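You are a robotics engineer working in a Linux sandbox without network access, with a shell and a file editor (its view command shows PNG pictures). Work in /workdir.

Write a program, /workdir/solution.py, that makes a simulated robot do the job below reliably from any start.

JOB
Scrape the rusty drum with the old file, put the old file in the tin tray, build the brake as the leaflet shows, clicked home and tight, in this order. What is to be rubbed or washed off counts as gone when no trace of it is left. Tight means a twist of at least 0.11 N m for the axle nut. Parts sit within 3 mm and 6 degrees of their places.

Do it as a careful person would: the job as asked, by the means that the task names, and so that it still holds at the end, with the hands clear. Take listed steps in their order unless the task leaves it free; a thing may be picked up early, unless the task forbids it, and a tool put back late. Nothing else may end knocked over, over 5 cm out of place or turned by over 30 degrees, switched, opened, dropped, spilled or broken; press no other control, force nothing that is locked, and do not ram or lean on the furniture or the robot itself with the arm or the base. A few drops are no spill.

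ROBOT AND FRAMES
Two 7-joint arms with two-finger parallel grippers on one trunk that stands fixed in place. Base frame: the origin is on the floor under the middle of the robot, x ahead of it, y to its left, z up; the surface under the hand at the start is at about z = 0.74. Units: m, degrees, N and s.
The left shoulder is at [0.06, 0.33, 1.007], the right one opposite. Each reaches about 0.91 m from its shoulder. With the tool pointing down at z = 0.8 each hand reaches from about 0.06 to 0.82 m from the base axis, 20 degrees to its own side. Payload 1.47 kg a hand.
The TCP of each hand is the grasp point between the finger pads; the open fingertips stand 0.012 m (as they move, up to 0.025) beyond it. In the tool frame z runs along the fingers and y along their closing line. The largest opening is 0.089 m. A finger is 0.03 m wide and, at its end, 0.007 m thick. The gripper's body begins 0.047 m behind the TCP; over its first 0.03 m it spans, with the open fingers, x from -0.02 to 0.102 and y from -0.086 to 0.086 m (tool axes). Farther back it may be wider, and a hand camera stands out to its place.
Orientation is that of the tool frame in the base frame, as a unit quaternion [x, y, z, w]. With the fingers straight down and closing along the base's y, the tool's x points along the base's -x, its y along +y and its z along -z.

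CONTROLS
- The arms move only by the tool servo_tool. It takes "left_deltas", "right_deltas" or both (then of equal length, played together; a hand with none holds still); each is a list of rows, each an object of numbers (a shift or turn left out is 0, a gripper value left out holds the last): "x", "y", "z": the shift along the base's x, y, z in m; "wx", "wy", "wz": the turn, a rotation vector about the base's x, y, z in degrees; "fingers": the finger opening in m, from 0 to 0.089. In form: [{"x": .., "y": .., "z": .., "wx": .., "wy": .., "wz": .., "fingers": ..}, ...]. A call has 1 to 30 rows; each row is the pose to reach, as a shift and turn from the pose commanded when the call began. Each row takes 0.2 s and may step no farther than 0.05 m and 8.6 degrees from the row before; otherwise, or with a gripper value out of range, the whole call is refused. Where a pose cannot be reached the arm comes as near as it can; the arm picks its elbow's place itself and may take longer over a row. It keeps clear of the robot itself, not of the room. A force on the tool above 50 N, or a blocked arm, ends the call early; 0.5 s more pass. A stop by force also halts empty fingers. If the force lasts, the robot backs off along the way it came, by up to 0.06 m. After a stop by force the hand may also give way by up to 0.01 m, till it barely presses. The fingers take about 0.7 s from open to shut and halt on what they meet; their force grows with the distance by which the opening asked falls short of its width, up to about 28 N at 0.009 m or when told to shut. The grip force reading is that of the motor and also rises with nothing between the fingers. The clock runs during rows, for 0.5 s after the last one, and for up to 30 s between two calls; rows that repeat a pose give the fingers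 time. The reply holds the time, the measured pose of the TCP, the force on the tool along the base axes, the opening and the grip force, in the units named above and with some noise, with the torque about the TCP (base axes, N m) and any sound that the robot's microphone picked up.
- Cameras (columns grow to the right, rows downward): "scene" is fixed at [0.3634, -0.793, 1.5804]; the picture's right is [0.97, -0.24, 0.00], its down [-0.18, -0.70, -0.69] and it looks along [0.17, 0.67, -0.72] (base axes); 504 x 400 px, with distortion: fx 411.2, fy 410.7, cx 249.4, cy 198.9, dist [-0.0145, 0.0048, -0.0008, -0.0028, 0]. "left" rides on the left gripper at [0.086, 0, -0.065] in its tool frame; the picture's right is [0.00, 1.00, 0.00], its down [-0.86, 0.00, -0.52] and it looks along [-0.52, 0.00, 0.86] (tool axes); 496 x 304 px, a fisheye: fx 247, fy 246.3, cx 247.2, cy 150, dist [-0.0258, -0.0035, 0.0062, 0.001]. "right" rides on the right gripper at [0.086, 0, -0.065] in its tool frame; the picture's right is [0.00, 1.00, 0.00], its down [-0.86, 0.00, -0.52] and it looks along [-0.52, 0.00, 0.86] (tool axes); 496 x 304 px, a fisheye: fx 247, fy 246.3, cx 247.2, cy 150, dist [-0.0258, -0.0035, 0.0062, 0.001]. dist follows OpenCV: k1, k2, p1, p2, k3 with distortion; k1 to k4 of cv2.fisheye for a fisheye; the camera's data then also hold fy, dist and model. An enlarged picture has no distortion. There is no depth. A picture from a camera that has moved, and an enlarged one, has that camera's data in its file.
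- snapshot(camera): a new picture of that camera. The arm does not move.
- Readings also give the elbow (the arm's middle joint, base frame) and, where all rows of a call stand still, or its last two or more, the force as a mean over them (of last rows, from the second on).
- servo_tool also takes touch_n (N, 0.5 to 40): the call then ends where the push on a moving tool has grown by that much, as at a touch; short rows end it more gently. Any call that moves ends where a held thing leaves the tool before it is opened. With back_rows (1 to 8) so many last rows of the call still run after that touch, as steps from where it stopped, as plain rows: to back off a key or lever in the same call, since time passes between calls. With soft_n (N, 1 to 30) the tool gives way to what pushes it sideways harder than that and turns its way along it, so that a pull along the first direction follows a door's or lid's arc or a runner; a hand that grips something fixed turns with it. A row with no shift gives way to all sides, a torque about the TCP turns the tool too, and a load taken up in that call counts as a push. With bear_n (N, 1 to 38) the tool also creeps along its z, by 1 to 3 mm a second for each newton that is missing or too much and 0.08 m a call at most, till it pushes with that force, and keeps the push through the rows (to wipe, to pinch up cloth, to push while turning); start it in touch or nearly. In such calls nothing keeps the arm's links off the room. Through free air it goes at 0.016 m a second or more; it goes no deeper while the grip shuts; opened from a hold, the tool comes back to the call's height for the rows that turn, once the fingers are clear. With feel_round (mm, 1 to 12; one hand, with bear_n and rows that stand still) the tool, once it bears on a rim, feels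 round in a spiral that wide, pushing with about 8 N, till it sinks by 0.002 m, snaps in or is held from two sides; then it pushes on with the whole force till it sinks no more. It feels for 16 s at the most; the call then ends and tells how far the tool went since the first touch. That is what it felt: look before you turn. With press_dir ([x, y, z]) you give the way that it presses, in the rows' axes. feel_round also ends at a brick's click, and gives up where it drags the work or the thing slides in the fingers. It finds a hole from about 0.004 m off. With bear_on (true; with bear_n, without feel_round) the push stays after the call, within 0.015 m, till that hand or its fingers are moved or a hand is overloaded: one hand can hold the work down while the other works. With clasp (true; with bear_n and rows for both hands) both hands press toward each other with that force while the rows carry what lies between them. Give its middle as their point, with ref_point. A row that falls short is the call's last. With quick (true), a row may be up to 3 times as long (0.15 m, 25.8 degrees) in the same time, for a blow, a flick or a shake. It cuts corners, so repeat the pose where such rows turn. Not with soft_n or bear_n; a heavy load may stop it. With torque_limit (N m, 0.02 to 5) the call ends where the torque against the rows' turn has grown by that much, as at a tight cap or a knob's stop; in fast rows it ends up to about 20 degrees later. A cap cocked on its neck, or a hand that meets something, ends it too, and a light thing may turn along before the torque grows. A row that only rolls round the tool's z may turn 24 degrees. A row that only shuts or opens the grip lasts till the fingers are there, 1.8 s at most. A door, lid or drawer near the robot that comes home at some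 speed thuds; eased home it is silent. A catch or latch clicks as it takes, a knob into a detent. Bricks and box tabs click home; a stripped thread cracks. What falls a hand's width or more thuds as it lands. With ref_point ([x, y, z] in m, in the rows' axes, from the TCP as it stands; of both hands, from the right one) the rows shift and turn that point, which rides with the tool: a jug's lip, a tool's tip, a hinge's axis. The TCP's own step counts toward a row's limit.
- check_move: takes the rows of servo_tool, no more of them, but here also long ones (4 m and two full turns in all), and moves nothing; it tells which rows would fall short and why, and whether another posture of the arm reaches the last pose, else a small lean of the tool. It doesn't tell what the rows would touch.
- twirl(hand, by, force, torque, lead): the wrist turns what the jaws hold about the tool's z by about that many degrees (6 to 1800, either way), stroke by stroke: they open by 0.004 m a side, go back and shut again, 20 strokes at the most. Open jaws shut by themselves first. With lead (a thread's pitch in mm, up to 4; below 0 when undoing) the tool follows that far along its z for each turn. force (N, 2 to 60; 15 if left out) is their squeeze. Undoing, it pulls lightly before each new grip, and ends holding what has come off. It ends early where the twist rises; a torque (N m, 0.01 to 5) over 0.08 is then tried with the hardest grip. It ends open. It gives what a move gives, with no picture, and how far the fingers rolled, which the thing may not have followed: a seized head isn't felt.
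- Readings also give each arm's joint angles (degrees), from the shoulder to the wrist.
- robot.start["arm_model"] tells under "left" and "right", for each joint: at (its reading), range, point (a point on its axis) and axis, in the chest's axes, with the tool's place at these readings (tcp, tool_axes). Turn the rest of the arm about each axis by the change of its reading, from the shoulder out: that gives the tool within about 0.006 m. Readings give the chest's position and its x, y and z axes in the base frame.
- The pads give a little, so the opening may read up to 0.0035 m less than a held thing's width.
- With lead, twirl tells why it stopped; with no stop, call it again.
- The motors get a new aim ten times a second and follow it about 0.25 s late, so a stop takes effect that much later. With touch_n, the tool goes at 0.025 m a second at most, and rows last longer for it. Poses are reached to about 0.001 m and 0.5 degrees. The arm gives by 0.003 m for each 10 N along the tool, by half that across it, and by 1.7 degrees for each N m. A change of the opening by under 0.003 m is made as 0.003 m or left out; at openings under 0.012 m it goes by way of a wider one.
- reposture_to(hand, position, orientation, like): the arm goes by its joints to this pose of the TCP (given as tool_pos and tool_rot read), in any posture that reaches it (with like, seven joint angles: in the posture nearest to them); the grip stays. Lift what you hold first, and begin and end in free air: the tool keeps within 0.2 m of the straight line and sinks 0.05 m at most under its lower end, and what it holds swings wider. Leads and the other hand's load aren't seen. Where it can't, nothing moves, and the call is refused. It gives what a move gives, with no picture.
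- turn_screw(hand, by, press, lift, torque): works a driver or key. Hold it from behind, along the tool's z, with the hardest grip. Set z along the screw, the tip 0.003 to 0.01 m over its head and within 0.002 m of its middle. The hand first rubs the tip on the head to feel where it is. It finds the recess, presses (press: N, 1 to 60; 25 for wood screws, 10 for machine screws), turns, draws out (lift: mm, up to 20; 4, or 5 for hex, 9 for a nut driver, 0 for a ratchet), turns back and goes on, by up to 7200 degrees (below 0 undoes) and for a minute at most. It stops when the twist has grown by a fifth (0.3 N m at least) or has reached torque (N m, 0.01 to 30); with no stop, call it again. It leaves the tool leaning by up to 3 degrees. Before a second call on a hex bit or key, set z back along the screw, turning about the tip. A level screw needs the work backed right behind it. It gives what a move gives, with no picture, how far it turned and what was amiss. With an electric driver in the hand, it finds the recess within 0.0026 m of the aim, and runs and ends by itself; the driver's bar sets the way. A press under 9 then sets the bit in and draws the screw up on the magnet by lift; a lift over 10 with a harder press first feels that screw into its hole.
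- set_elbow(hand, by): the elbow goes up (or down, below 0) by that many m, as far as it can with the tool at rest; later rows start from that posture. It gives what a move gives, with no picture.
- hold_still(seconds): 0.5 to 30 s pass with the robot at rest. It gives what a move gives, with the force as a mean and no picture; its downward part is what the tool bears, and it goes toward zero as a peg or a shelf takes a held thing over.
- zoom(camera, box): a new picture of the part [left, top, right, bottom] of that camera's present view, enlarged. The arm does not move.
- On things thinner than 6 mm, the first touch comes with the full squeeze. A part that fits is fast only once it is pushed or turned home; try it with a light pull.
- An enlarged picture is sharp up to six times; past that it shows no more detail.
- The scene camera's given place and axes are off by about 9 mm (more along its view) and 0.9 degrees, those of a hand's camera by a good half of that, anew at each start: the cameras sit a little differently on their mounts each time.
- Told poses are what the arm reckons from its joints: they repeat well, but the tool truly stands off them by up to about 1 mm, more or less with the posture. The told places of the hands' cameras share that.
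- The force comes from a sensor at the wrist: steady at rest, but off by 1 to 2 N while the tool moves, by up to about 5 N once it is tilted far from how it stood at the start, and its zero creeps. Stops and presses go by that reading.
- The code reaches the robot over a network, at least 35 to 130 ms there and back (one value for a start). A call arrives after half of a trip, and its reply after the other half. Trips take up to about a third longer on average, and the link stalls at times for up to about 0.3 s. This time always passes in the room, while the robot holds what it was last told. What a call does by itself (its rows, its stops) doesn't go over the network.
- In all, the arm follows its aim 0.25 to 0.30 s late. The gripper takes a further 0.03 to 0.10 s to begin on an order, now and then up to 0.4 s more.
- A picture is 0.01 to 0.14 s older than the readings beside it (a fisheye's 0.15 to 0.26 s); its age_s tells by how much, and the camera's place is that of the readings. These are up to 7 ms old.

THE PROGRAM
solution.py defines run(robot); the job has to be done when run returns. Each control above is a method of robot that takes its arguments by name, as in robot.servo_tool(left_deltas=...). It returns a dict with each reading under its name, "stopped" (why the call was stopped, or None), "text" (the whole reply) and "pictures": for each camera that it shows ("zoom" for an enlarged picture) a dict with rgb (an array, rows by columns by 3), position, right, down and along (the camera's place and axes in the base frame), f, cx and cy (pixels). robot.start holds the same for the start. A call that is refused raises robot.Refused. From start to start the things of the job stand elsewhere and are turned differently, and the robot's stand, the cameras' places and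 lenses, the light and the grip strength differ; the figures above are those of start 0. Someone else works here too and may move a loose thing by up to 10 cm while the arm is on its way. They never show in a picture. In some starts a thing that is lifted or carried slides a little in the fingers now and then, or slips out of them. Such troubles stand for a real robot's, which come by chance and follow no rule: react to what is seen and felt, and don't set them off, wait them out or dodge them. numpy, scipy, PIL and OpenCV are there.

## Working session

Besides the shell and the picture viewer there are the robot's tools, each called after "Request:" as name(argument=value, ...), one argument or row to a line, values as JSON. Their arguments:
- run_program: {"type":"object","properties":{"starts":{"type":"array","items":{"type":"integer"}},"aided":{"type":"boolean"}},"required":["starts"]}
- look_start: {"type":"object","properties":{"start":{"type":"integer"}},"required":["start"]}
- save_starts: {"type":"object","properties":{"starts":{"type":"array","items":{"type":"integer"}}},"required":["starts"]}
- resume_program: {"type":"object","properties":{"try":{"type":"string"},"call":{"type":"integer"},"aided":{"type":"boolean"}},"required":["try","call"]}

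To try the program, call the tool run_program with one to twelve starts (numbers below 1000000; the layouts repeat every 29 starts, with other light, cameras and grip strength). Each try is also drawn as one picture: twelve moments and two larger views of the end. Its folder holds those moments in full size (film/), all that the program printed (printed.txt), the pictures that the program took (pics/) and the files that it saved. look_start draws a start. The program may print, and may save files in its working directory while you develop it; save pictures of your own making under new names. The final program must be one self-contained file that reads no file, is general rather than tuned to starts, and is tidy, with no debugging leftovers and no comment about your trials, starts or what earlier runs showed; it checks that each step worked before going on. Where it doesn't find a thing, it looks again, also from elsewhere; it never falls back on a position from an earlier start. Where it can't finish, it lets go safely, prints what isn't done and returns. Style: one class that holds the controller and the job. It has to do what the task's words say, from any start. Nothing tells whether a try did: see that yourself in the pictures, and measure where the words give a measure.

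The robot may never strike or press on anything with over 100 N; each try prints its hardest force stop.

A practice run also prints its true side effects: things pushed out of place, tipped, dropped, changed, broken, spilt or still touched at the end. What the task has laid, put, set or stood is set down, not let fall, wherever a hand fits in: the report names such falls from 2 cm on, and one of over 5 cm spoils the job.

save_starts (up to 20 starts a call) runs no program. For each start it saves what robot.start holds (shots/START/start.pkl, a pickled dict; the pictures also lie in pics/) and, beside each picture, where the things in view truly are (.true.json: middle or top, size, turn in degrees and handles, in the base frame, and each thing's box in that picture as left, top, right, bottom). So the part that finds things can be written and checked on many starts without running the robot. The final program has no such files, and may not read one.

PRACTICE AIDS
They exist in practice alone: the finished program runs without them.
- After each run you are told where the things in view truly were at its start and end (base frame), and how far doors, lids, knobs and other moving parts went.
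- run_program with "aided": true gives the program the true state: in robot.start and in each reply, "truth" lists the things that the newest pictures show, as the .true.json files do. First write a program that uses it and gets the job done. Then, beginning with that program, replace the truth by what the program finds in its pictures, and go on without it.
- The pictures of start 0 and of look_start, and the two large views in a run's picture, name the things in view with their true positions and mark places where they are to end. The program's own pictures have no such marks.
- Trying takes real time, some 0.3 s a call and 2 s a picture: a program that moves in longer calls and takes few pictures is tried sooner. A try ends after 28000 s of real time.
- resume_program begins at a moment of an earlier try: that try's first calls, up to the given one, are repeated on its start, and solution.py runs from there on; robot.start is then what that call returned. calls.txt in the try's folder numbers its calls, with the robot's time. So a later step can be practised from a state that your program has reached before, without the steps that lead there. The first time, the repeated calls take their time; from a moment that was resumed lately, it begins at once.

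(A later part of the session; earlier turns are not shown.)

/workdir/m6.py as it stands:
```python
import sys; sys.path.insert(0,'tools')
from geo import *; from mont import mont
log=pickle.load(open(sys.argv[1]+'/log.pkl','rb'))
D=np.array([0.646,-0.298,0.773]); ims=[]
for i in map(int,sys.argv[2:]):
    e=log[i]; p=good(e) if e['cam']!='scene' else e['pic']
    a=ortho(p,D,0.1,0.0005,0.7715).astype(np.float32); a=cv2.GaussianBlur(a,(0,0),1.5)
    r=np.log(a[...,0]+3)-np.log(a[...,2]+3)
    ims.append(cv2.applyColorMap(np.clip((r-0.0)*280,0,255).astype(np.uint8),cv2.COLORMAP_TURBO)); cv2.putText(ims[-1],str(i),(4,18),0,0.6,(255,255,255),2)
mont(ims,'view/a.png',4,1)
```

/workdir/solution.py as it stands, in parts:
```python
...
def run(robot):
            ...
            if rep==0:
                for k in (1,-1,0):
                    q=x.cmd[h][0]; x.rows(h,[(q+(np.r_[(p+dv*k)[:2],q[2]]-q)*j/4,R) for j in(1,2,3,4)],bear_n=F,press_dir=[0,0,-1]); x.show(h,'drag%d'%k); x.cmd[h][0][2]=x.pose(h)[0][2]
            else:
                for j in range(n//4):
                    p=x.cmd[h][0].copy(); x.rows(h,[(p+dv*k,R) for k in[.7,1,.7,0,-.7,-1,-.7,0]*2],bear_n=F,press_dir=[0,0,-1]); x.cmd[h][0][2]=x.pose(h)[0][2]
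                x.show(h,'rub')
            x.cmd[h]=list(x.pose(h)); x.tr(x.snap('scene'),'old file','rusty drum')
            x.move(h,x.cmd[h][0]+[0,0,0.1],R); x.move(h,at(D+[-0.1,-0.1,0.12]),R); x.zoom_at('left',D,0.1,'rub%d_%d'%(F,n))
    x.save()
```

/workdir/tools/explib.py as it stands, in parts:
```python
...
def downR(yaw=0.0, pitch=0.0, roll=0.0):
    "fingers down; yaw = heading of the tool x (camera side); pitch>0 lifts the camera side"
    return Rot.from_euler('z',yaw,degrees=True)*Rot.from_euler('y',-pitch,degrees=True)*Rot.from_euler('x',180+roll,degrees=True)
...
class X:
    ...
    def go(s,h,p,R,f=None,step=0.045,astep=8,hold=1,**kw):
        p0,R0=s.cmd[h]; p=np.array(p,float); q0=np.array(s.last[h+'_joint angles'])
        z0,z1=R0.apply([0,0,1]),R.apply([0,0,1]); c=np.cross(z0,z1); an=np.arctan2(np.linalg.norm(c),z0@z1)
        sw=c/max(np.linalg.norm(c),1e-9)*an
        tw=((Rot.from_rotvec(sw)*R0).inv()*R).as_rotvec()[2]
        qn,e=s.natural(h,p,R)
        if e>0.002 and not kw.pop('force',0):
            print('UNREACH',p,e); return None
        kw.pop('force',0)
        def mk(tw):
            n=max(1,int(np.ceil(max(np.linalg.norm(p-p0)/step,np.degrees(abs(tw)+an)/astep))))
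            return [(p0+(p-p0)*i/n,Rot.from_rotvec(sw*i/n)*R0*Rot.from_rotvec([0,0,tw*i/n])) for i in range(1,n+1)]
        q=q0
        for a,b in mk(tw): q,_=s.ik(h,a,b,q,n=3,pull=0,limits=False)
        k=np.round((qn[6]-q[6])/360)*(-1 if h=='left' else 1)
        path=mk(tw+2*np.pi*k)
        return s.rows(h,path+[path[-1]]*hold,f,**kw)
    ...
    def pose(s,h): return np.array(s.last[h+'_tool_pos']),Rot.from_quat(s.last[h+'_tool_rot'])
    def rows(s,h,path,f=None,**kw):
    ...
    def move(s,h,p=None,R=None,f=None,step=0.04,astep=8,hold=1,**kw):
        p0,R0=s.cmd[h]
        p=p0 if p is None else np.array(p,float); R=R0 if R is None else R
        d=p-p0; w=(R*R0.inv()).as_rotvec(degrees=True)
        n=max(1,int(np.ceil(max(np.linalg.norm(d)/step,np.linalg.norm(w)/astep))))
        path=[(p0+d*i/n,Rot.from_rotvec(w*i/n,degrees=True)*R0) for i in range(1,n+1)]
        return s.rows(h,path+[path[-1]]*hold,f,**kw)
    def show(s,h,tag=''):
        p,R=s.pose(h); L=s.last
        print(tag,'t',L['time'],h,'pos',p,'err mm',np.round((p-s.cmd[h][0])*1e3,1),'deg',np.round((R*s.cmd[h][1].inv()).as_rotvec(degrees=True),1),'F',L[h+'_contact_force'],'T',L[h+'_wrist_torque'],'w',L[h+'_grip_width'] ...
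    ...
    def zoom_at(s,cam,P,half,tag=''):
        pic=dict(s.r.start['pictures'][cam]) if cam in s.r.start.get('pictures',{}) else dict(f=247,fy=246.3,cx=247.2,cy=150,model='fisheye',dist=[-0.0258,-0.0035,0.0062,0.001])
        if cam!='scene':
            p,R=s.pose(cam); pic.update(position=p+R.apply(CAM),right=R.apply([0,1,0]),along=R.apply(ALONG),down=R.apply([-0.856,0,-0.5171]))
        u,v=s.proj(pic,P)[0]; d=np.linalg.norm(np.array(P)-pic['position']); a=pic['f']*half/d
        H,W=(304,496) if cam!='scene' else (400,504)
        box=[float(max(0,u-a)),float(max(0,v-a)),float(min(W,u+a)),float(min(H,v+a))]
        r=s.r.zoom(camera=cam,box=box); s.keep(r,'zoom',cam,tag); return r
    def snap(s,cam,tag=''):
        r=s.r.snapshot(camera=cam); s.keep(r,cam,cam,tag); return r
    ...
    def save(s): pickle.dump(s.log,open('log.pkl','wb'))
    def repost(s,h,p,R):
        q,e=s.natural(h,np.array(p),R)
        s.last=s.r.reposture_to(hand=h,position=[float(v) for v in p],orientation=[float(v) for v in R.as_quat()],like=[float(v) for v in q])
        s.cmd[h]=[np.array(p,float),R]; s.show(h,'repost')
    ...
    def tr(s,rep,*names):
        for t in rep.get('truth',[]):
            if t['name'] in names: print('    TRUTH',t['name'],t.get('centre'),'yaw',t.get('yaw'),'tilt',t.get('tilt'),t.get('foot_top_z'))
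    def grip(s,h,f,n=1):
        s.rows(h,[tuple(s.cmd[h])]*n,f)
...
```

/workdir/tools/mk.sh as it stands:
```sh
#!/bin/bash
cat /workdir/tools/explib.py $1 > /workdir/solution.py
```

Request:
run_program(
  starts=[0],
  aided=true,
)

```text
start 0: the program crashed; ended at 63 s after 39 calls; force stops 0; side effects: db file is still touched; picture: runs/011_start0/film.png
truly, at the start (base frame, m): old file middle [0.381, 0.027, 0.752], turned 93.0 degrees; rusty drum middle [0.646, -0.298, 0.776], turned -160.0 degrees; tray top [0.452, -0.317, 0.744], turned -91.0 degrees; new brake shoe middle [0.519, 0.121, 0.755], turned 91.0 degrees; hold-down spring middle [0.382, 0.384, 0.747], turned 152.0 degrees; wheel bearing middle [0.719, 0.141, 0.746], turned -75.0 degrees; new brake shoe middle [0.864, 0.411, 0.755], turned -9.0 degrees; wheel bearing middle [0.748, 0.273, 0.758], turned 2.0 degrees; bearing spacer middle [0.554, 0.305, 0.772], turned 59.0 degrees; wheel cylinder middle [0.383, 0.226, 0.751], turned -105.0 degrees; return spring middle [0.625, 0.371, 0.757], turned 177.0 degrees; spring retainer middle [0.818, 0.184, 0.744], turned 71.0 degrees; return spring middle [0.607, 0.473, 0.751], turned 124.0 degrees; axle nut middle [0.701, 0.071, 0.746], turned 26.0 degrees; grease cap middle [0.541, 0.197, 0.764], turned 92.0 degrees; tin tray middle [0.452, -0.317, 0.75], turned -91.0 degrees
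truly, at the end (base frame, m): old file middle [0.358, -0.058, 0.951], turned -87.0 degrees; rusty drum middle [0.645, -0.298, 0.776], turned -160.0 degrees; tray top [0.452, -0.317, 0.744], turned -91.0 degrees; new brake shoe middle [0.519, 0.121, 0.755], turned 91.0 degrees; hold-down spring middle [0.382, 0.384, 0.747], turned 152.0 degrees; wheel bearing middle [0.719, 0.141, 0.746], turned -75.0 degrees; new brake shoe middle [0.864, 0.411, 0.755], turned -9.0 degrees; wheel bearing middle [0.748, 0.273, 0.758], turned 2.0 degrees; bearing spacer middle [0.554, 0.305, 0.772], turned 59.0 degrees; wheel cylinder middle [0.383, 0.226, 0.751], turned -105.0 degrees; return spring middle [0.625, 0.371, 0.757], turned 177.0 degrees; spring retainer middle [0.818, 0.184, 0.744], turned 71.0 degrees; return spring middle [0.607, 0.473, 0.751], turned 124.0 degrees; axle nut middle [0.701, 0.071, 0.746], turned 26.0 degrees; grease cap middle [0.541, 0.197, 0.764], turned 92.0 degrees; tin tray middle [0.452, -0.317, 0.75], turned -91.0 degrees
 mm [-0.1  0.2  0.2] deg [ 0.   0.2 -0.1] F [0.4, -0.1, -0.1] T [0.01, 0.05, 0.0] w 0.0888 0.0 q [13.9, -25.3, -0.5, 127.6, -0.1, 77.8, -46.4] {}
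open F [0.1, -0.2, 0.1] T [0.02, 0.02, 0.0] w 0.0659 [ 0.646  -0.2982  0.7934]
shut F [-0.3, -0.7, 3.4] T [0.49, 0.21, 0.23] w 0.0521 [ 0.6461 -0.298   0.7944]
lifted F [-0.2, 0.0, -22.2] T [0.0, -0.02, 0.01] w 0.0521 [ 0.6426 -0.2986  0.8361]
    TRUTH rusty drum [0.642, -0.299, 0.809] yaw -160.0 tilt 0 [0.772, 0.845]
SHORT ['time: 20.7', "right joints allow a turn about the tool's z of: [220.0, -190.0]"]
down F [-7.5, -1.1, 3.4] T [-0.02, 0.19, 0.03] w 0.0521 [ 0.6469 -0.298   0.8045]
SHORT ['time: 26.0', "right joints allow a turn about the tool's z of: [200.0, -170.0]"]
free F [0.0, 0.1, -0.4] T [0.13, -0.01, 0.02] w 0.024 [ 0.3549 -0.0017  0.8876]
0 F [0.4, 1.4, 2.2] T [-0.06, 0.01, -0.04] 0.024
1 F [0.1, 0.4, 1.7] T [-0.16, 0.04, -0.06] 0.024
2 F [0.1, 0.3, 1.6] T [-0.09, 0.02, -0.05] 0.024
3 F [0.1, 1.4, 2.9] T [-0.18, 0.0, 0.0] 0.024
4 F [0.0, 0.3, 1.3] T [-0.16, 0.02, -0.03] 0.024
5 F [0.4, 1.4, 2.5] T [-0.15, 0.02, -0.06] 0.024
6 F [-0.1, 0.1, 0.8] T [-0.05, 0.01, -0.02] 0.024
7 F [0.3, 0.5, 1.5] T [-0.12, 0.0, -0.03] 0.024
8 F [0.0, 1.0, 4.1] T [-0.39, 0.0, 0.0] 0.024
9 F [0.5, 2.1, 8.4] T [-1.01, 0.02, -0.06] 0.024
10 F [0.2, 4.5, 12.0] T [-1.41, -0.09, -0.02] 0.024
    TRUTH old file [0.358, -0.058, 0.952] yaw -87.0 tilt 139 [0.861, 1.042]
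tip [ 0.0548 -0.0057  0.1802] angle 21.052281480621584
SHORT ['time: 62.5', 'left hand out of reach, approached as far as the arm can: row 1 (row 1: the arm would meet the other arm; short by 0.039 m and 6.0 degrees)', "left joints allow a turn about the tool's z of: [0.0, -300.0]"]
Traceback (most recent call last):
  File "solution.py", line 147, in run
    x.view('left',D,-80,0.45,pitch=70); x.zoom_at('left',D,0.1,'ref')
                                        ~~~~~~~~~^^^^^^^^^^^^^^^^^^^^
  File "solution.py", line 101, in zoom_at
    r=s.r.zoom(camera=cam,box=box); s.keep(r,'zoom',cam,tag); return r
Refused: -178.85721645908336 is not a number from 0 to 304
```

```bash
cd /workdir; sed -e 's/ q \[.*//' -e 's/err mm.*deg \[[^]]*\]//' runs/011_start0/printed.txt | grep -v STOP | cut -c1-200
```

```text
repost t 2.5 left pos [0.3503 0.3499 1.0495]  F [0.0, 0.0, 0.0] T [-0.01, 0.0, 0.0] w 0.0888 0.1
repost t 5.2 right pos [ 0.3999 -0.2498  1.0502]  F [0.4, -0.1, -0.1] T [0.01, 0.05, 0.0] w 0.0888 0.0
open F [0.1, -0.2, 0.1] T [0.02, 0.02, 0.0] w 0.0659 [ 0.646  -0.2982  0.7934]
shut F [-0.3, -0.7, 3.4] T [0.49, 0.21, 0.23] w 0.0521 [ 0.6461 -0.298   0.7944]
lifted F [-0.2, 0.0, -22.2] T [0.0, -0.02, 0.01] w 0.0521 [ 0.6426 -0.2986  0.8361]
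    TRUTH rusty drum [0.642, -0.299, 0.809] yaw -160.0 tilt 0 [0.772, 0.845]
SHORT ['time: 20.7', "right joints allow a turn about the tool's z of: [220.0, -190.0]"]
down F [-7.5, -1.1, 3.4] T [-0.02, 0.19, 0.03] w 0.0521 [ 0.6469 -0.298   0.8045]
SHORT ['time: 26.0', "right joints allow a turn about the tool's z of: [200.0, -170.0]"]
free F [0.0, 0.1, -0.4] T [0.13, -0.01, 0.02] w 0.024 [ 0.3549 -0.0017  0.8876]
0 F [0.4, 1.4, 2.2] T [-0.06, 0.01, -0.04] 0.024
1 F [0.1, 0.4, 1.7] T [-0.16, 0.04, -0.06] 0.024
2 F [0.1, 0.3, 1.6] T [-0.09, 0.02, -0.05] 0.024
3 F [0.1, 1.4, 2.9] T [-0.18, 0.0, 0.0] 0.024
4 F [0.0, 0.3, 1.3] T [-0.16, 0.02, -0.03] 0.024
5 F [0.4, 1.4, 2.5] T [-0.15, 0.02, -0.06] 0.024
6 F [-0.1, 0.1, 0.8] T [-0.05, 0.01, -0.02] 0.024
7 F [0.3, 0.5, 1.5] T [-0.12, 0.0, -0.03] 0.024
8 F [0.0, 1.0, 4.1] T [-0.39, 0.0, 0.0] 0.024
9 F [0.5, 2.1, 8.4] T [-1.01, 0.02, -0.06] 0.024
10 F [0.2, 4.5, 12.0] T [-1.41, -0.09, -0.02] 0.024
    TRUTH old file [0.358, -0.058, 0.952] yaw -87.0 tilt 139 [0.861, 1.042]
tip [ 0.0548 -0.0057  0.1802] angle 21.052281480621584
SHORT ['time: 62.5', 'left hand out of reach, approached as far as the arm can: row 1 (row 1: the arm would meet the other arm; short by 0.039 m and 6.0 degrees)', "left joints allow a turn about the 
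Traceback (most recent call last):
  File "solution.py", line 147, in run
    x.view('left',D,-80,0.45,pitch=70); x.zoom_at('left',D,0.1,'ref')
                                        ~~~~~~~~~^^^^^^^^^^^^^^^^^^^^
  File "solution.py", line 101, in zoom_at
    r=s.r.zoom(camera=cam,box=box); s.keep(r,'zoom',cam,tag); return r
Refused: -178.85721645908336 is not a number from 0 to 304
```

```bash
cd /workdir
cat > e3.py <<'EOF'
def run(robot):
    x=X(robot); h='right'
    x.repost('left',[0.35,0.35,1.05],downR(-90))
    x.repost('right',[0.40,-0.25,1.05],downR(60))
    D=np.array([0.646,-0.298,0.7715])
    d=np.array([np.cos(np.radians(93)),np.sin(np.radians(93)),0]); C=np.array([0.381,0.027,0.752])
    g=C-d*0.055
    R=downR(93,55); p=g+[0,0,0.0145]-d*0.005
    x.go(h,p+[0,0,0.08],R,f=0.045); x.move(h,p,R,touch_n=8)
    x.grip(h,0.0)
    p,R=x.pose(h); tip=R.inv().apply(C+d*0.125-p); mid=R.inv().apply(C-p)
    x.move(h,x.cmd[h][0]+[0,0,0.25])
    R=downR(93,-70)
    def at(P): return np.array(P)-R.apply(tip)
    Q=np.array([0.36,-0.12,0.74])
    x.go(h,at(Q+[0,0,0.1]),R); x.move(h,at(Q+[0,0,0.005]),R); x.move(h,at(Q+[0,0,-0.05]),R,touch_n=7)
    x.move(h,x.cmd[h][0]+[0,0,0.15],R,hold=3)
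    tip=np.array([0.0548,0,0.1802]); an=21
    x.zoom_at('scene',D,0.11,'ref')
    for F,az,hd,lean in[(6,-25,65,15),(9,155,65,15),(13,65,155,15),(18,245,155,15)]:
        R=downR(hd,-an-lean); u=np.array([np.cos(np.radians(az)),np.sin(np.radians(az)),0]); P0=D+u*0.07; dv=np.array([-u[1],u[0],0])*0.018
        for rep,n in enumerate((2,4,8)):
            x.go(h,at(P0+[0,0,0.08]),R); x.move(h,at(P0+[0,0,0.008]),R)
            x.move(h,at(P0+[0,0,-0.01]),R,touch_n=2); p=x.cmd[h][0]; print('tip at',p+R.apply(tip))
            x.rows(h,[(p,R)]*6,bear_n=F,press_dir=[0,0,-1]); x.show(h,'bear'); x.cmd[h][0]=p=np.r_[p[:2],x.pose(h)[0][2]]
            if rep==0:
                for k in (1,-1,0):
                    q=x.cmd[h][0]; x.rows(h,[(q+(np.r_[(p+dv*k)[:2],q[2]]-q)*j/4,R) for j in(1,2,3,4)],bear_n=F,press_dir=[0,0,-1]); x.show(h,'drag%d'%k); x.cmd[h][0][2]=x.pose(h)[0][2]
            else:
                for j in range(n//4):
                    p=x.cmd[h][0].copy(); x.rows(h,[(p+dv*k,R) for k in[.7,1,.7,0,-.7,-1,-.7,0]*2],bear_n=F,press_dir=[0,0,-1]); x.cmd[h][0][2]=x.pose(h)[0][2]
                x.show(h,'rub')
            x.cmd[h]=list(x.pose(h)); x.tr(x.snap('scene'),'old file','rusty drum')
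            x.move(h,x.cmd[h][0]+[0,0,0.1],R); x.move(h,at(D+[-0.15,0.1,0.14]),R); x.zoom_at('scene',D,0.11,'rub%d_%d'%(F,n))
    x.save()
EOF
tools/mk.sh e3.py
```

```text
(no output)
```

Request:
run_program(
  starts=[0],
  aided=true,
)

```text
start 0: the program crashed; ended at 30 s after 14 calls; force stops 0; side effects: db file is still touched; picture: runs/012_start0/film.png
truly, at the start (base frame, m): old file middle [0.381, 0.027, 0.752], turned 93.0 degrees; rusty drum middle [0.646, -0.298, 0.776], turned -160.0 degrees; tray top [0.452, -0.317, 0.744], turned -91.0 degrees; new brake shoe middle [0.519, 0.121, 0.755], turned 91.0 degrees; hold-down spring middle [0.382, 0.384, 0.747], turned 152.0 degrees; wheel bearing middle [0.719, 0.141, 0.746], turned -75.0 degrees; new brake shoe middle [0.864, 0.411, 0.755], turned -9.0 degrees; wheel bearing middle [0.748, 0.273, 0.758], turned 2.0 degrees; bearing spacer middle [0.554, 0.305, 0.772], turned 59.0 degrees; wheel cylinder middle [0.383, 0.226, 0.751], turned -105.0 degrees; return spring middle [0.625, 0.371, 0.757], turned 177.0 degrees; spring retainer middle [0.818, 0.184, 0.744], turned 71.0 degrees; return spring middle [0.607, 0.473, 0.751], turned 124.0 degrees; axle nut middle [0.701, 0.071, 0.746], turned 26.0 degrees; grease cap middle [0.541, 0.197, 0.764], turned 92.0 degrees; tin tray middle [0.452, -0.317, 0.75], turned -91.0 degrees
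truly, at the end (base frame, m): old file middle [0.607, -0.236, 0.912], turned -153.0 degrees; rusty drum middle [0.66, -0.305, 0.776], turned -161.0 degrees; tray top [0.452, -0.317, 0.744], turned -91.0 degrees; new brake shoe middle [0.519, 0.121, 0.755], turned 91.0 degrees; hold-down spring middle [0.382, 0.384, 0.747], turned 152.0 degrees; wheel bearing middle [0.719, 0.141, 0.746], turned -75.0 degrees; new brake shoe middle [0.864, 0.411, 0.755], turned -9.0 degrees; wheel bearing middle [0.748, 0.273, 0.758], turned 2.0 degrees; bearing spacer middle [0.554, 0.305, 0.772], turned 59.0 degrees; wheel cylinder middle [0.383, 0.226, 0.751], turned -105.0 degrees; return spring middle [0.625, 0.371, 0.757], turned 177.0 degrees; return spring middle [0.607, 0.473, 0.751], turned 124.0 degrees; axle nut middle [0.701, 0.071, 0.746], turned 26.0 degrees; grease cap middle [0.541, 0.197, 0.764], turned 92.0 degrees; tin tray middle [0.452, -0.317, 0.75], turned -91.0 degrees; leaflet middle [0.951, -0.16, 0.873], turned -84.0 degrees
repost t 2.5 left pos [0.3498 0.3497 1.05  ] err mm [-0.2 -0.3  0. ] deg [-0.1  0.1 -0. ] F [0.1, -0.1, 0.0] T [0.01, 0.01, 0.0] w 0.0888 0.1 q [-2.7, -37.4, -1.0, 136.0, -0.5, 81.3, -93.5] {}
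repost t 5.2 right pos [ 0.4003 -0.2506  1.0497] err mm [ 0.3 -0.6 -0.3] deg [ 0.2 -0.  -0.3] F [0.3, -0.1, -0.1] T [0.0, 0.05, 0.0] w 0.0888 0.1 q [13.9, -25.3, -0.6, 127.7, -0.2, 77.6, -46.4] {}
STOP stopped in row 2 (right hand): the force on the tool changed by as much as was asked; the 
SHORT ['time: 25.9', 'right hand out of reach, approached as far as the arm can: row 4 (row 4: the arm would meet the other arm; short by 0.019 m and 0.0 degrees)', "right joints allow a turn about the tool's z of: [290.0, -70.0]"]
UNREACH [ 0.7355 -0.2718  1.0295] 0.07762815933250095
SHORT ['time: 28.8', 'right hand out of reach, approached as far as the arm can: row 10 (row 10: the arm is stretched; short by 0.03 m and 3.0 degrees)', "right joints allow a turn about the tool's z of: [240.0, -120.0]"]
STOP stopped in row 2 (right hand): the force on the tool changed by as much as was asked; the 
tip at [ 0.6072 -0.2709  0.7817]
Traceback (most recent call last):
  File "solution.py", line 144, in run
    x.rows(h,[(p,R)]*6,bear_n=F,press_dir=[0,0,-1]); x.show(h,'bear'); x.cmd[h][0]=p=np.r_[p[:2],x.pose(h)[0][2]]
    ~~~~~~^^^^^^^^^^^^^^^^^^^^^^^^^^^^^^^^^^^^^^^^^
  File "solution.py", line 66, in rows
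    s.last=s.r.servo_tool(**{h+'_deltas':rows},**kw)
           ~~~~~~~~~~~~~~^^^^^^^^^^^^^^^^^^^^^^^^^^^
Refused: row 1 steps farther than a row can; nothing moved
```

```bash
cd /workdir; sed -e 's/ q \[.*//' -e 's/err mm.*deg \[[^]]*\]//' runs/012_start0/printed.txt | grep -v STOP | grep -v 'rusty drum .0.646, -0.298, 0.776. yaw -160.0 tilt 0'| cut -c1-200; python3 m6.py runs/012_start0 0 2 4 6 8 10 12 14 16 18 20 22 24
```

```text
repost t 2.5 left pos [0.3498 0.3497 1.05  ]  F [0.1, -0.1, 0.0] T [0.01, 0.01, 0.0] w 0.0888 0.1
repost t 5.2 right pos [ 0.4003 -0.2506  1.0497]  F [0.3, -0.1, -0.1] T [0.0, 0.05, 0.0] w 0.0888 0.1
SHORT ['time: 25.9', 'right hand out of reach, approached as far as the arm can: row 4 (row 4: the arm would meet the other arm; short by 0.019 m and 0.0 degrees)', "right joints allow a turn about th
UNREACH [ 0.7355 -0.2718  1.0295] 0.07762815933250095
SHORT ['time: 28.8', 'right hand out of reach, approached as far as the arm can: row 10 (row 10: the arm is stretched; short by 0.03 m and 3.0 degrees)', "right joints allow a turn about the tool's z 
tip at [ 0.6072 -0.2709  0.7817]
Traceback (most recent call last):
  File "solution.py", line 144, in run
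    x.rows(h,[(p,R)]*6,bear_n=F,press_dir=[0,0,-1]); x.show(h,'bear'); x.cmd[h][0]=p=np.r_[p[:2],x.pose(h)[0][2]]
    ~~~~~~^^^^^^^^^^^^^^^^^^^^^^^^^^^^^^^^^^^^^^^^^
  File "solution.py", line 66, in rows
    s.last=s.r.servo_tool(**{h+'_deltas':rows},**kw)
           ~~~~~~~~~~~~~~^^^^^^^^^^^^^^^^^^^^^^^^^^^
Refused: row 1 steps farther than a row can; nothing movedTraceback (most recent call last):
  File "/workdir/m6.py", line 3, in <module>
    log=pickle.load(open(sys.argv[1]+'/log.pkl','rb'))
                    ~~~~^^^^^^^^^^^^^^^^^^^^^^^^^^^^^
FileNotFoundError: [Errno 2] No such file or directory: 'runs/012_start0/log.pkl'
```

View /workdir/view/a.png

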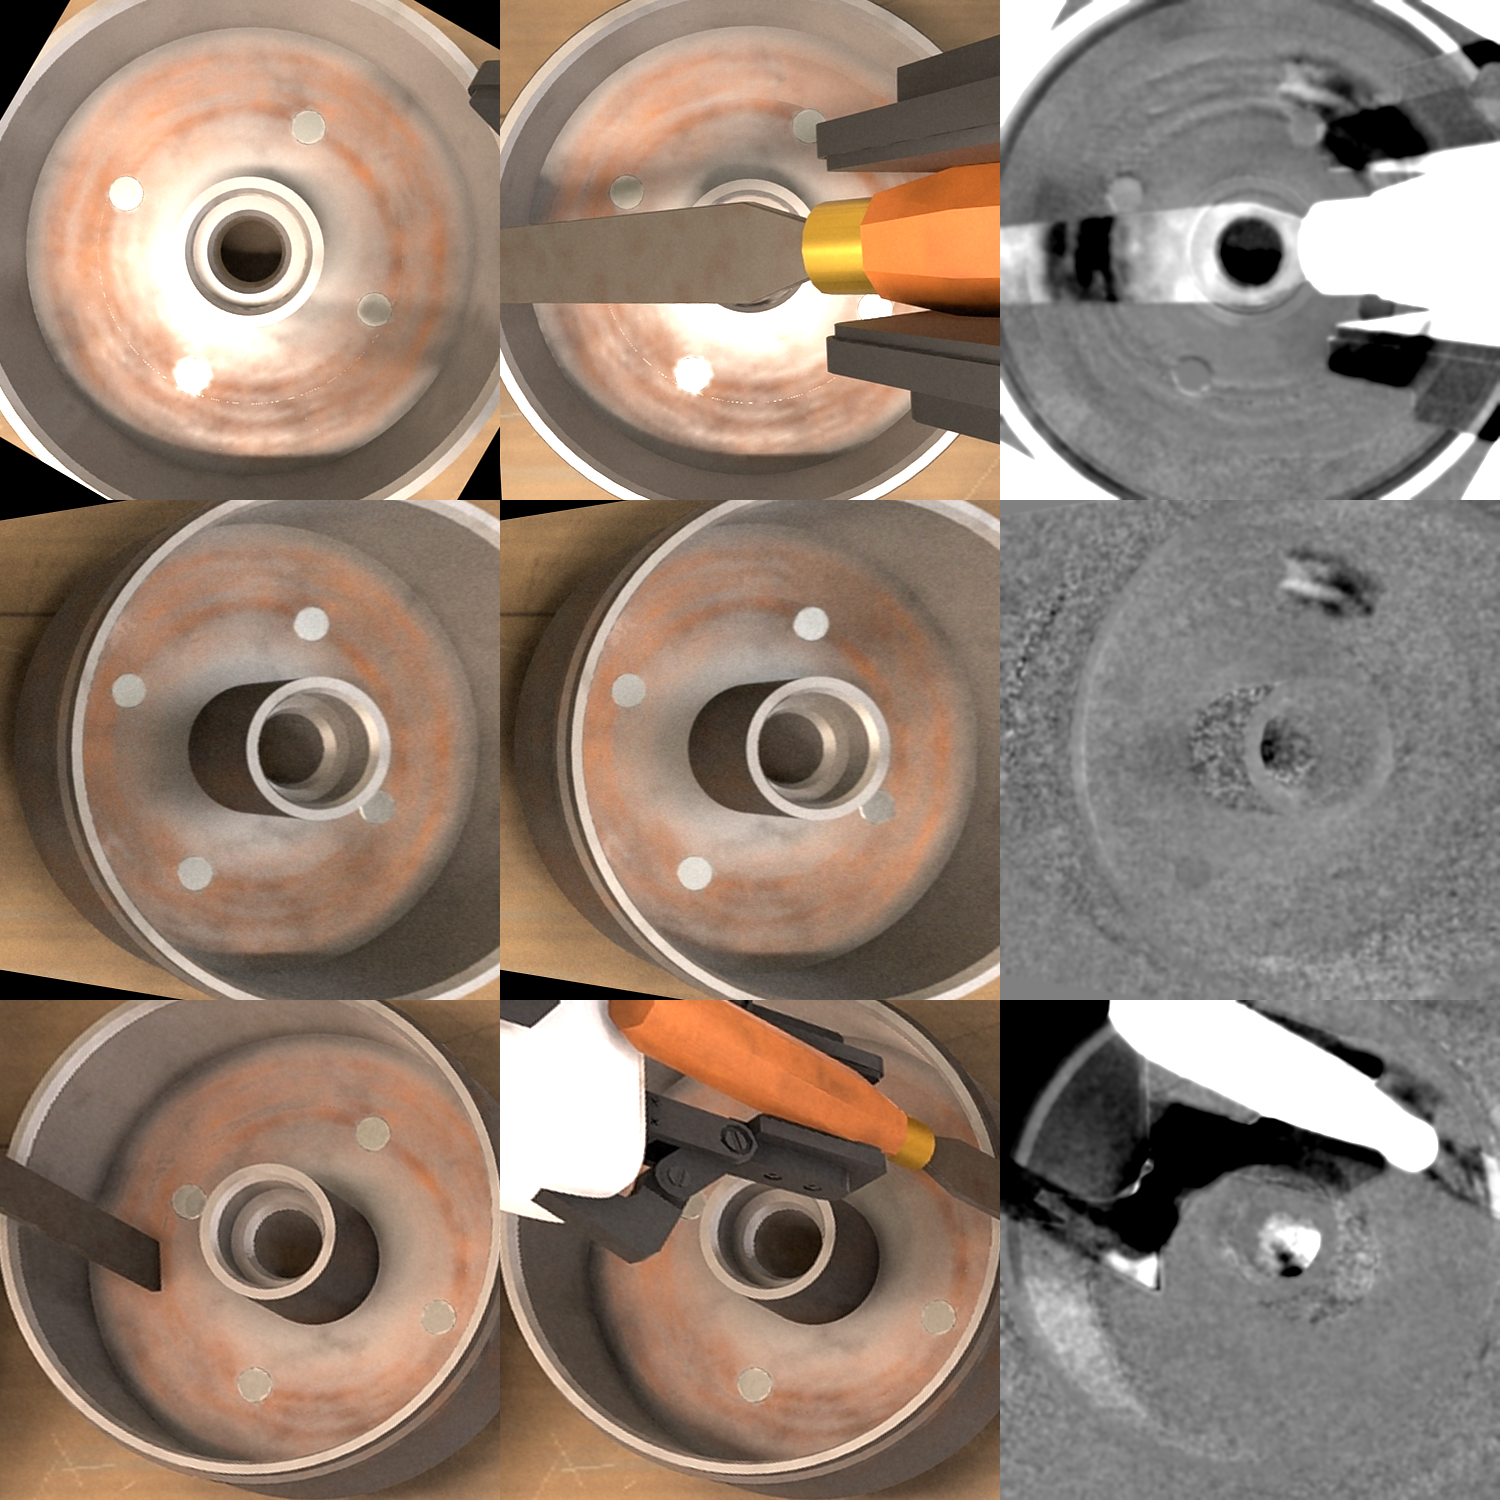

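```bash
cd /workdir; sed -i 's/\[(6,-25,65,15),(9,155,65,15),(13,65,155,15),(18,245,155,15)\]/[(6,45,135,15),(9,225,135,15),(13,135,225,15),(18,315,225,15)]/; s/x.repost(.left.,\[0.35,0.35,1.05\]/x.repost("left",[0.30,0.50,1.05]/; s/at(D+\[-0.15,0.1,0.14\])/at(D+[-0.12,0.0,0.10])/' e3.py; sed -i "s/print('UNREACH',p,e); return None/raise RuntimeError('UNREACH %s %s'%(p,e))/" tools/explib.py; tools/mk.sh e3.py
```

```text
(no output)
```

Request:
run_program(
  starts=[0],
  aided=true,
)

```text
start 0: the program ran to its end; ended at 204 s after 132 calls; force stops 0; side effects: none; picture: runs/013_start0/film.png
truly, at the start (base frame, m): old file middle [0.381, 0.027, 0.752], turned 93.0 degrees; rusty drum middle [0.646, -0.298, 0.776], turned -160.0 degrees; tray top [0.452, -0.317, 0.744], turned -91.0 degrees; new brake shoe middle [0.519, 0.121, 0.755], turned 91.0 degrees; hold-down spring middle [0.382, 0.384, 0.747], turned 152.0 degrees; wheel bearing middle [0.719, 0.141, 0.746], turned -75.0 degrees; new brake shoe middle [0.864, 0.411, 0.755], turned -9.0 degrees; wheel bearing middle [0.748, 0.273, 0.758], turned 2.0 degrees; bearing spacer middle [0.554, 0.305, 0.772], turned 59.0 degrees; wheel cylinder middle [0.383, 0.226, 0.751], turned -105.0 degrees; return spring middle [0.625, 0.371, 0.757], turned 177.0 degrees; spring retainer middle [0.818, 0.184, 0.744], turned 71.0 degrees; return spring middle [0.607, 0.473, 0.751], turned 124.0 degrees; axle nut middle [0.701, 0.071, 0.746], turned 26.0 degrees; grease cap middle [0.541, 0.197, 0.764], turned 92.0 degrees; tin tray middle [0.452, -0.317, 0.75], turned -91.0 degrees
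truly, at the end (base frame, m): old file middle [0.587, -0.395, 0.757], turned 145.0 degrees; rusty drum middle [0.648, -0.292, 0.776], turned -157.0 degrees; tray top [0.452, -0.317, 0.744], turned -91.0 degrees; new brake shoe middle [0.519, 0.121, 0.755], turned 91.0 degrees; hold-down spring middle [0.382, 0.384, 0.747], turned 152.0 degrees; wheel bearing middle [0.719, 0.141, 0.746], turned -75.0 degrees; new brake shoe middle [0.864, 0.411, 0.755], turned -9.0 degrees; wheel bearing middle [0.748, 0.273, 0.758], turned 2.0 degrees; bearing spacer middle [0.554, 0.305, 0.772], turned 59.0 degrees; wheel cylinder middle [0.383, 0.226, 0.751], turned -105.0 degrees; return spring middle [0.625, 0.371, 0.757], turned 177.0 degrees; spring retainer middle [0.818, 0.184, 0.744], turned 71.0 degrees; return spring middle [0.607, 0.473, 0.751], turned 124.0 degrees; axle nut middle [0.701, 0.071, 0.746], turned 26.0 degrees; grease cap middle [0.541, 0.197, 0.764], turned 92.0 degrees; tin tray middle [0.452, -0.317, 0.75], turned -91.0 degrees
6931 -0.3484  0.7722]
bear t 163.6 right pos [ 0.6505 -0.3942  0.947 ] err mm [ 0.9 -2.3 -3.2] deg [ 0.3 -0.6 -0.1] F [-5.9, -2.0, 16.6] T [0.5, 0.05, 0.16] w 0.024 27.9 q [-16.3, 14.1, 1.8, 110.9, 46.2, 44.5, 89.4] {}
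drag1 t 165.0 right pos [ 0.663  -0.3843  0.9472] err mm [ 0.7 -5.1  0.2] deg [-0.  -0.9 -0.4] F [-5.4, -3.3, 16.8] T [0.3, -0.07, 0.07] w 0.024 28.1 q [-15.0, 15.6, 2.3, 109.2, 45.7, 43.0, 91.2] {}
drag-1 t 166.3 right pos [ 0.6407 -0.4028  0.9416] err mm [ 3.8  1.8 -5.6] deg [ 1.6 -2.6 -0.2] F [2.5, 1.7, 11.4] T [1.25, -1.04, -0.02] w 0.0235 27.4 q [-18.1, 13.0, 2.1, 113.8, 51.0, 43.9, 83.7] {}
drag0 t 167.7 right pos [ 0.6508 -0.3966  0.9432] err mm [ 1.2 -4.7  1.6] deg [ 0.6 -1.4 -0.2] F [-3.9, -3.8, 18.4] T [0.73, -0.24, 0.12] w 0.0235 28.3 q [-16.6, 14.4, 1.9, 111.5, 47.9, 43.6, 87.7] {}
    TRUTH old file [0.675, -0.372, 0.891] yaw 45.0 tilt 109 [0.769, 1.013]
    TRUTH rusty drum [0.646, -0.298, 0.776] yaw -160.0 tilt 0 [0.74, 0.813]
SHORT ['time: 169.2', "right joints allow a turn about the tool's z of: [70.0, -280.0]"]
STOP stopped in row 2 (right hand): the force on the tool changed by as much as was asked; the 
tip at [ 0.6961 -0.3473  0.7666]
bear t 177.3 right pos [ 0.6527 -0.3931  0.9432] err mm [ 0.1 -2.3 -1.4] deg [ 1.1 -1.1  0.2] F [-5.4, -1.4, 16.5] T [0.73, -0.1, 0.22] w 0.0235 27.9 q [-15.1, 14.9, 0.5, 110.6, 48.3, 44.7, 87.6] {}
rub t 181.1 right pos [ 0.6536 -0.3964  0.9355] err mm [ 1.  -5.6  0. ] deg [ 0.6 -1.3 -0.4] F [-2.6, -4.2, 15.7] T [0.73, -0.56, 0.02] w 0.024 27.6 q [-14.9, 15.5, 0.3, 111.1, 49.0, 43.3, 86.6] {}
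    TRUTH old file [0.681, -0.368, 0.888] yaw 46.0 tilt 112 [0.768, 1.008]
    TRUTH rusty drum [0.646, -0.298, 0.776] yaw -160.0 tilt 0 [0.74, 0.813]
SHORT ['time: 182.6', "right joints allow a turn about the tool's z of: [70.0, -280.0]"]
tip at [ 0.6955 -0.3475  0.7615]
bear t 191.2 right pos [ 0.6535 -0.3936  0.935 ] err mm [ 1.5 -2.6 -4.5] deg [ 1.2 -1.3  0.2] F [-4.7, -1.3, 15.0] T [0.72, -0.31, 0.17] w 0.0235 28.1 q [-13.8, 15.8, -1.1, 110.8, 50.0, 44.3, 85.8] {}
STOP stopped in row 16 (right hand): the held thing left the tool; the commanded pose is now th
rub t 199.2 right pos [ 0.6509 -0.3999  0.8333] err mm [-0.1 -7.4  0. ] deg [-0.3 -0.  -0.4] F [-1.2, -6.4, 5.1] T [0.01, -0.05, 0.02] w 0.0 19.8 q [-14.4, 25.6, 1.1, 112.7, 57.6, 35.2, 75.2] {}
    TRUTH old file [0.587, -0.395, 0.757] yaw 145.0 tilt 3 [0.74, 0.775]
    TRUTH rusty drum [0.648, -0.292, 0.776] yaw -157.0 tilt 0 [0.74, 0.813]
```

```bash
cd /workdir; sed -e 's/ q \[.*//' -e 's/err mm.*deg \[[^]]*\]//' runs/013_start0/printed.txt | grep -v STOP | grep -v 'rusty drum .0.646, -0.298, 0.776. yaw -160.0 tilt 0'| cut -c1-200; python3 m6.py runs/013_start0 0 2 4 6 8 10 12 14 16 18 20 22 24
```

```text
repost t 3.1 left pos [0.3002 0.4997 1.0494]  F [0.2, 0.2, 0.1] T [-0.03, 0.02, 0.0] w 0.0888 0.1
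repost t 5.8 right pos [ 0.3998 -0.2498  1.05  ]  F [0.1, 0.0, 0.5] T [0.0, 0.02, 0.0] w 0.0888 0.1
tip at [ 0.696  -0.2491  0.7734]
bear t 33.1 right pos [ 0.6521 -0.2046  0.9511]  F [-1.3, 0.6, 4.3] T [-0.03, -0.01, 0.0] w 0.024 28.0
drag1 t 34.5 right pos [ 0.6407 -0.1933  0.9503]  F [1.2, -0.7, 3.2] T [-0.31, -0.34, -0.03] w 0.024 28.0
drag-1 t 35.9 right pos [ 0.6654 -0.216   0.9512]  F [-1.6, 1.0, 5.5] T [0.05, 0.04, 0.01] w 0.024 27.8
drag0 t 37.3 right pos [ 0.6544 -0.2065  0.95  ]  F [1.5, -1.0, 4.9] T [-0.41, -0.43, -0.05] w 0.024 27.9
    TRUTH old file [0.675, -0.227, 0.893] yaw -45.0 tilt 106 [0.769, 1.016]
tip at [ 0.6937 -0.2474  0.774 ]
bear t 46.1 right pos [ 0.6502 -0.2031  0.9507]  F [-1.6, 0.5, 4.4] T [-0.08, -0.02, -0.01] w 0.024 27.9
rub t 49.9 right pos [ 0.6515 -0.2045  0.9497]  F [1.1, -1.4, 3.8] T [-0.22, -0.39, 0.08] w 0.024 28.1
    TRUTH old file [0.673, -0.225, 0.893] yaw -45.0 tilt 106 [0.769, 1.016]
tip at [ 0.6942 -0.2476  0.7753]
bear t 59.0 right pos [ 0.6502 -0.2035  0.9526]  F [-1.4, 0.3, 5.6] T [-0.08, 0.06, -0.03] w 0.024 28.1
rub t 66.5 right pos [ 0.6519 -0.2051  0.9516]  F [1.2, -1.0, 3.4] T [-0.36, -0.29, 0.0] w 0.024 27.8
    TRUTH old file [0.673, -0.226, 0.893] yaw -44.0 tilt 106 [0.769, 1.016]
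tip at [ 0.5953 -0.3467  0.7751]
bear t 75.1 right pos [ 0.5522 -0.3021  0.9522]  F [-2.4, 0.3, 7.3] T [-0.22, 0.1, -0.09] w 0.024 27.8
drag1 t 76.5 right pos [ 0.565  -0.3137  0.9519]  F [-1.4, 1.4, 7.0] T [-0.1, 0.02, -0.03] w 0.024 27.8
drag-1 t 77.9 right pos [ 0.5412 -0.2912  0.9506]  F [1.8, -1.9, 6.2] T [-0.57, -0.56, 0.05] w 0.024 27.4
drag0 t 79.3 right pos [ 0.5527 -0.3012  0.9523]  F [-1.6, 1.5, 8.0] T [-0.16, -0.09, 0.0] w 0.024 27.8
    TRUTH old file [0.574, -0.321, 0.893] yaw -44.0 tilt 106 [0.769, 1.017]
tip at [ 0.5951 -0.3491  0.7741]
bear t 87.2 right pos [ 0.5519 -0.3054  0.9519]  F [-3.1, 0.0, 7.8] T [-0.22, 0.07, -0.06] w 0.024 28.0
rub t 91.0 right pos [ 0.5524 -0.3024  0.9518]  F [-3.5, 2.9, 11.6] T [-0.18, 0.06, -0.06] w 0.024 27.4
    TRUTH old file [0.573, -0.323, 0.893] yaw -45.0 tilt 105 [0.769, 1.017]
tip at [ 0.5959 -0.3503  0.7735]
bear t 99.0 right pos [ 0.5528 -0.3064  0.9516]  F [-2.7, 0.9, 8.0] T [-0.15, 0.05, -0.05] w 0.024 27.6
rub t 106.5 right pos [ 0.5532 -0.3049  0.9509]  F [-2.8, 1.7, 10.4] T [0.05, -0.05, 0.03] w 0.024 27.9
    TRUTH old file [0.574, -0.326, 0.893] yaw -45.0 tilt 105 [0.769, 1.017]
tip at [ 0.5952 -0.2515  0.7729]
bear t 123.1 right pos [ 0.5533 -0.2968  0.9502]  F [-3.8, -2.5, 12.4] T [0.25, -0.07, 0.06] w 0.024 27.5
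drag1 t 124.5 right pos [ 0.5428 -0.3067  0.9481]  F [2.3, 1.8, 9.2] T [1.03, -0.78, 0.01] w 0.024 27.7
drag-1 t 125.9 right pos [ 0.5668 -0.2844  0.9501]  F [-2.9, -3.2, 12.6] T [0.24, -0.06, 0.03] w 0.024 27.8
drag0 t 127.3 right pos [ 0.556  -0.2934  0.9477]  F [2.4, 1.4, 9.0] T [1.03, -0.8, 0.01] w 0.024 27.9
    TRUTH old file [0.578, -0.271, 0.892] yaw 45.0 tilt 108 [0.769, 1.014]
SHORT ['time: 128.7', "right joints allow a turn about the tool's z of: [70.0, -290.0]"]
tip at [ 0.5971 -0.2482  0.772 ]
bear t 135.6 right pos [ 0.5543 -0.2928  0.9492]  F [-2.4, -1.9, 10.4] T [0.39, -0.06, 0.07] w 0.024 27.6
rub t 139.3 right pos [ 0.5562 -0.2907  0.9473]  F [2.2, 1.3, 6.9] T [0.74, -0.7, -0.05] w 0.024 28.3
    TRUTH old file [0.578, -0.268, 0.892] yaw 45.0 tilt 108 [0.769, 1.014]
tip at [ 0.5935 -0.2499  0.7729]
bear t 147.5 right pos [ 0.5509 -0.294   0.9483]  F [-4.0, -1.5, 12.4] T [0.41, 0.01, 0.13] w 0.0235 28.4
rub t 155.1 right pos [ 0.5527 -0.2922  0.9461]  F [2.3, 1.6, 7.7] T [0.82, -0.78, -0.06] w 0.0235 27.5
    TRUTH old file [0.575, -0.27, 0.891] yaw 45.0 tilt 108 [0.769, 1.014]
tip at [ 0.6931 -0.3484  0.7722]
bear t 163.6 right pos [ 0.6505 -0.3942  0.947 ]  F [-5.9, -2.0, 16.6] T [0.5, 0.05, 0.16] w 0.024 27.9
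drag1 t 165.0 right pos [ 0.663  -0.3843  0.9472]  F [-5.4, -3.3, 16.8] T [0.3, -0.07, 0.07] w 0.024 28.1
drag-1 t 166.3 right pos [ 0.6407 -0.4028  0.9416]  F [2.5, 1.7, 11.4] T [1.25, -1.04, -0.02] w 0.0235 27.4
drag0 t 167.7 right pos [ 0.6508 -0.3966  0.9432]  F [-3.9, -3.8, 18.4] T [0.73, -0.24, 0.12] w 0.0235 28.3
    TRUTH old file [0.675, -0.372, 0.891] yaw 45.0 tilt 109 [0.769, 1.013]
SHORT ['time: 169.2', "right joints allow a turn about the tool's z of: [70.0, -280.0]"]
tip at [ 0.6961 -0.3473  0.7666]
bear t 177.3 right pos [ 0.6527 -0.3931  0.9432]  F [-5.4, -1.4, 16.5] T [0.73, -0.1, 0.22] w 0.0235 27.9
rub t 181.1 right pos [ 0.6536 -0.3964  0.9355]  F [-2.6, -4.2, 15.7] T [0.73, -0.56, 0.02] w 0.024 27.6
    TRUTH old file [0.681, -0.368, 0.888] yaw 46.0 tilt 112 [0.768, 1.008]
SHORT ['time: 182.6', "right joints allow a turn about the tool's z of: [70.0, -280.0]"]
tip at [ 0.6955 -0.3475  0.7615]
bear t 191.2 right pos [ 0.6535 -0.3936  0.935 ]  F [-4.7, -1.3, 15.0] T [0.72, -0.31, 0.17] w 0.0235 28.1
rub t 199.2 right pos [ 0.6509 -0.3999  0.8333]  F [-1.2, -6.4, 5.1] T [0.01, -0.05, 0.02] w 0.0 19.8
    TRUTH old file [0.587, -0.395, 0.757] yaw 145.0 tilt 3 [0.74, 0.775]
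    TRUTH rusty drum [0.648, -0.292, 0.776] yaw -157.0 tilt 0 [0.74, 0.813]
```

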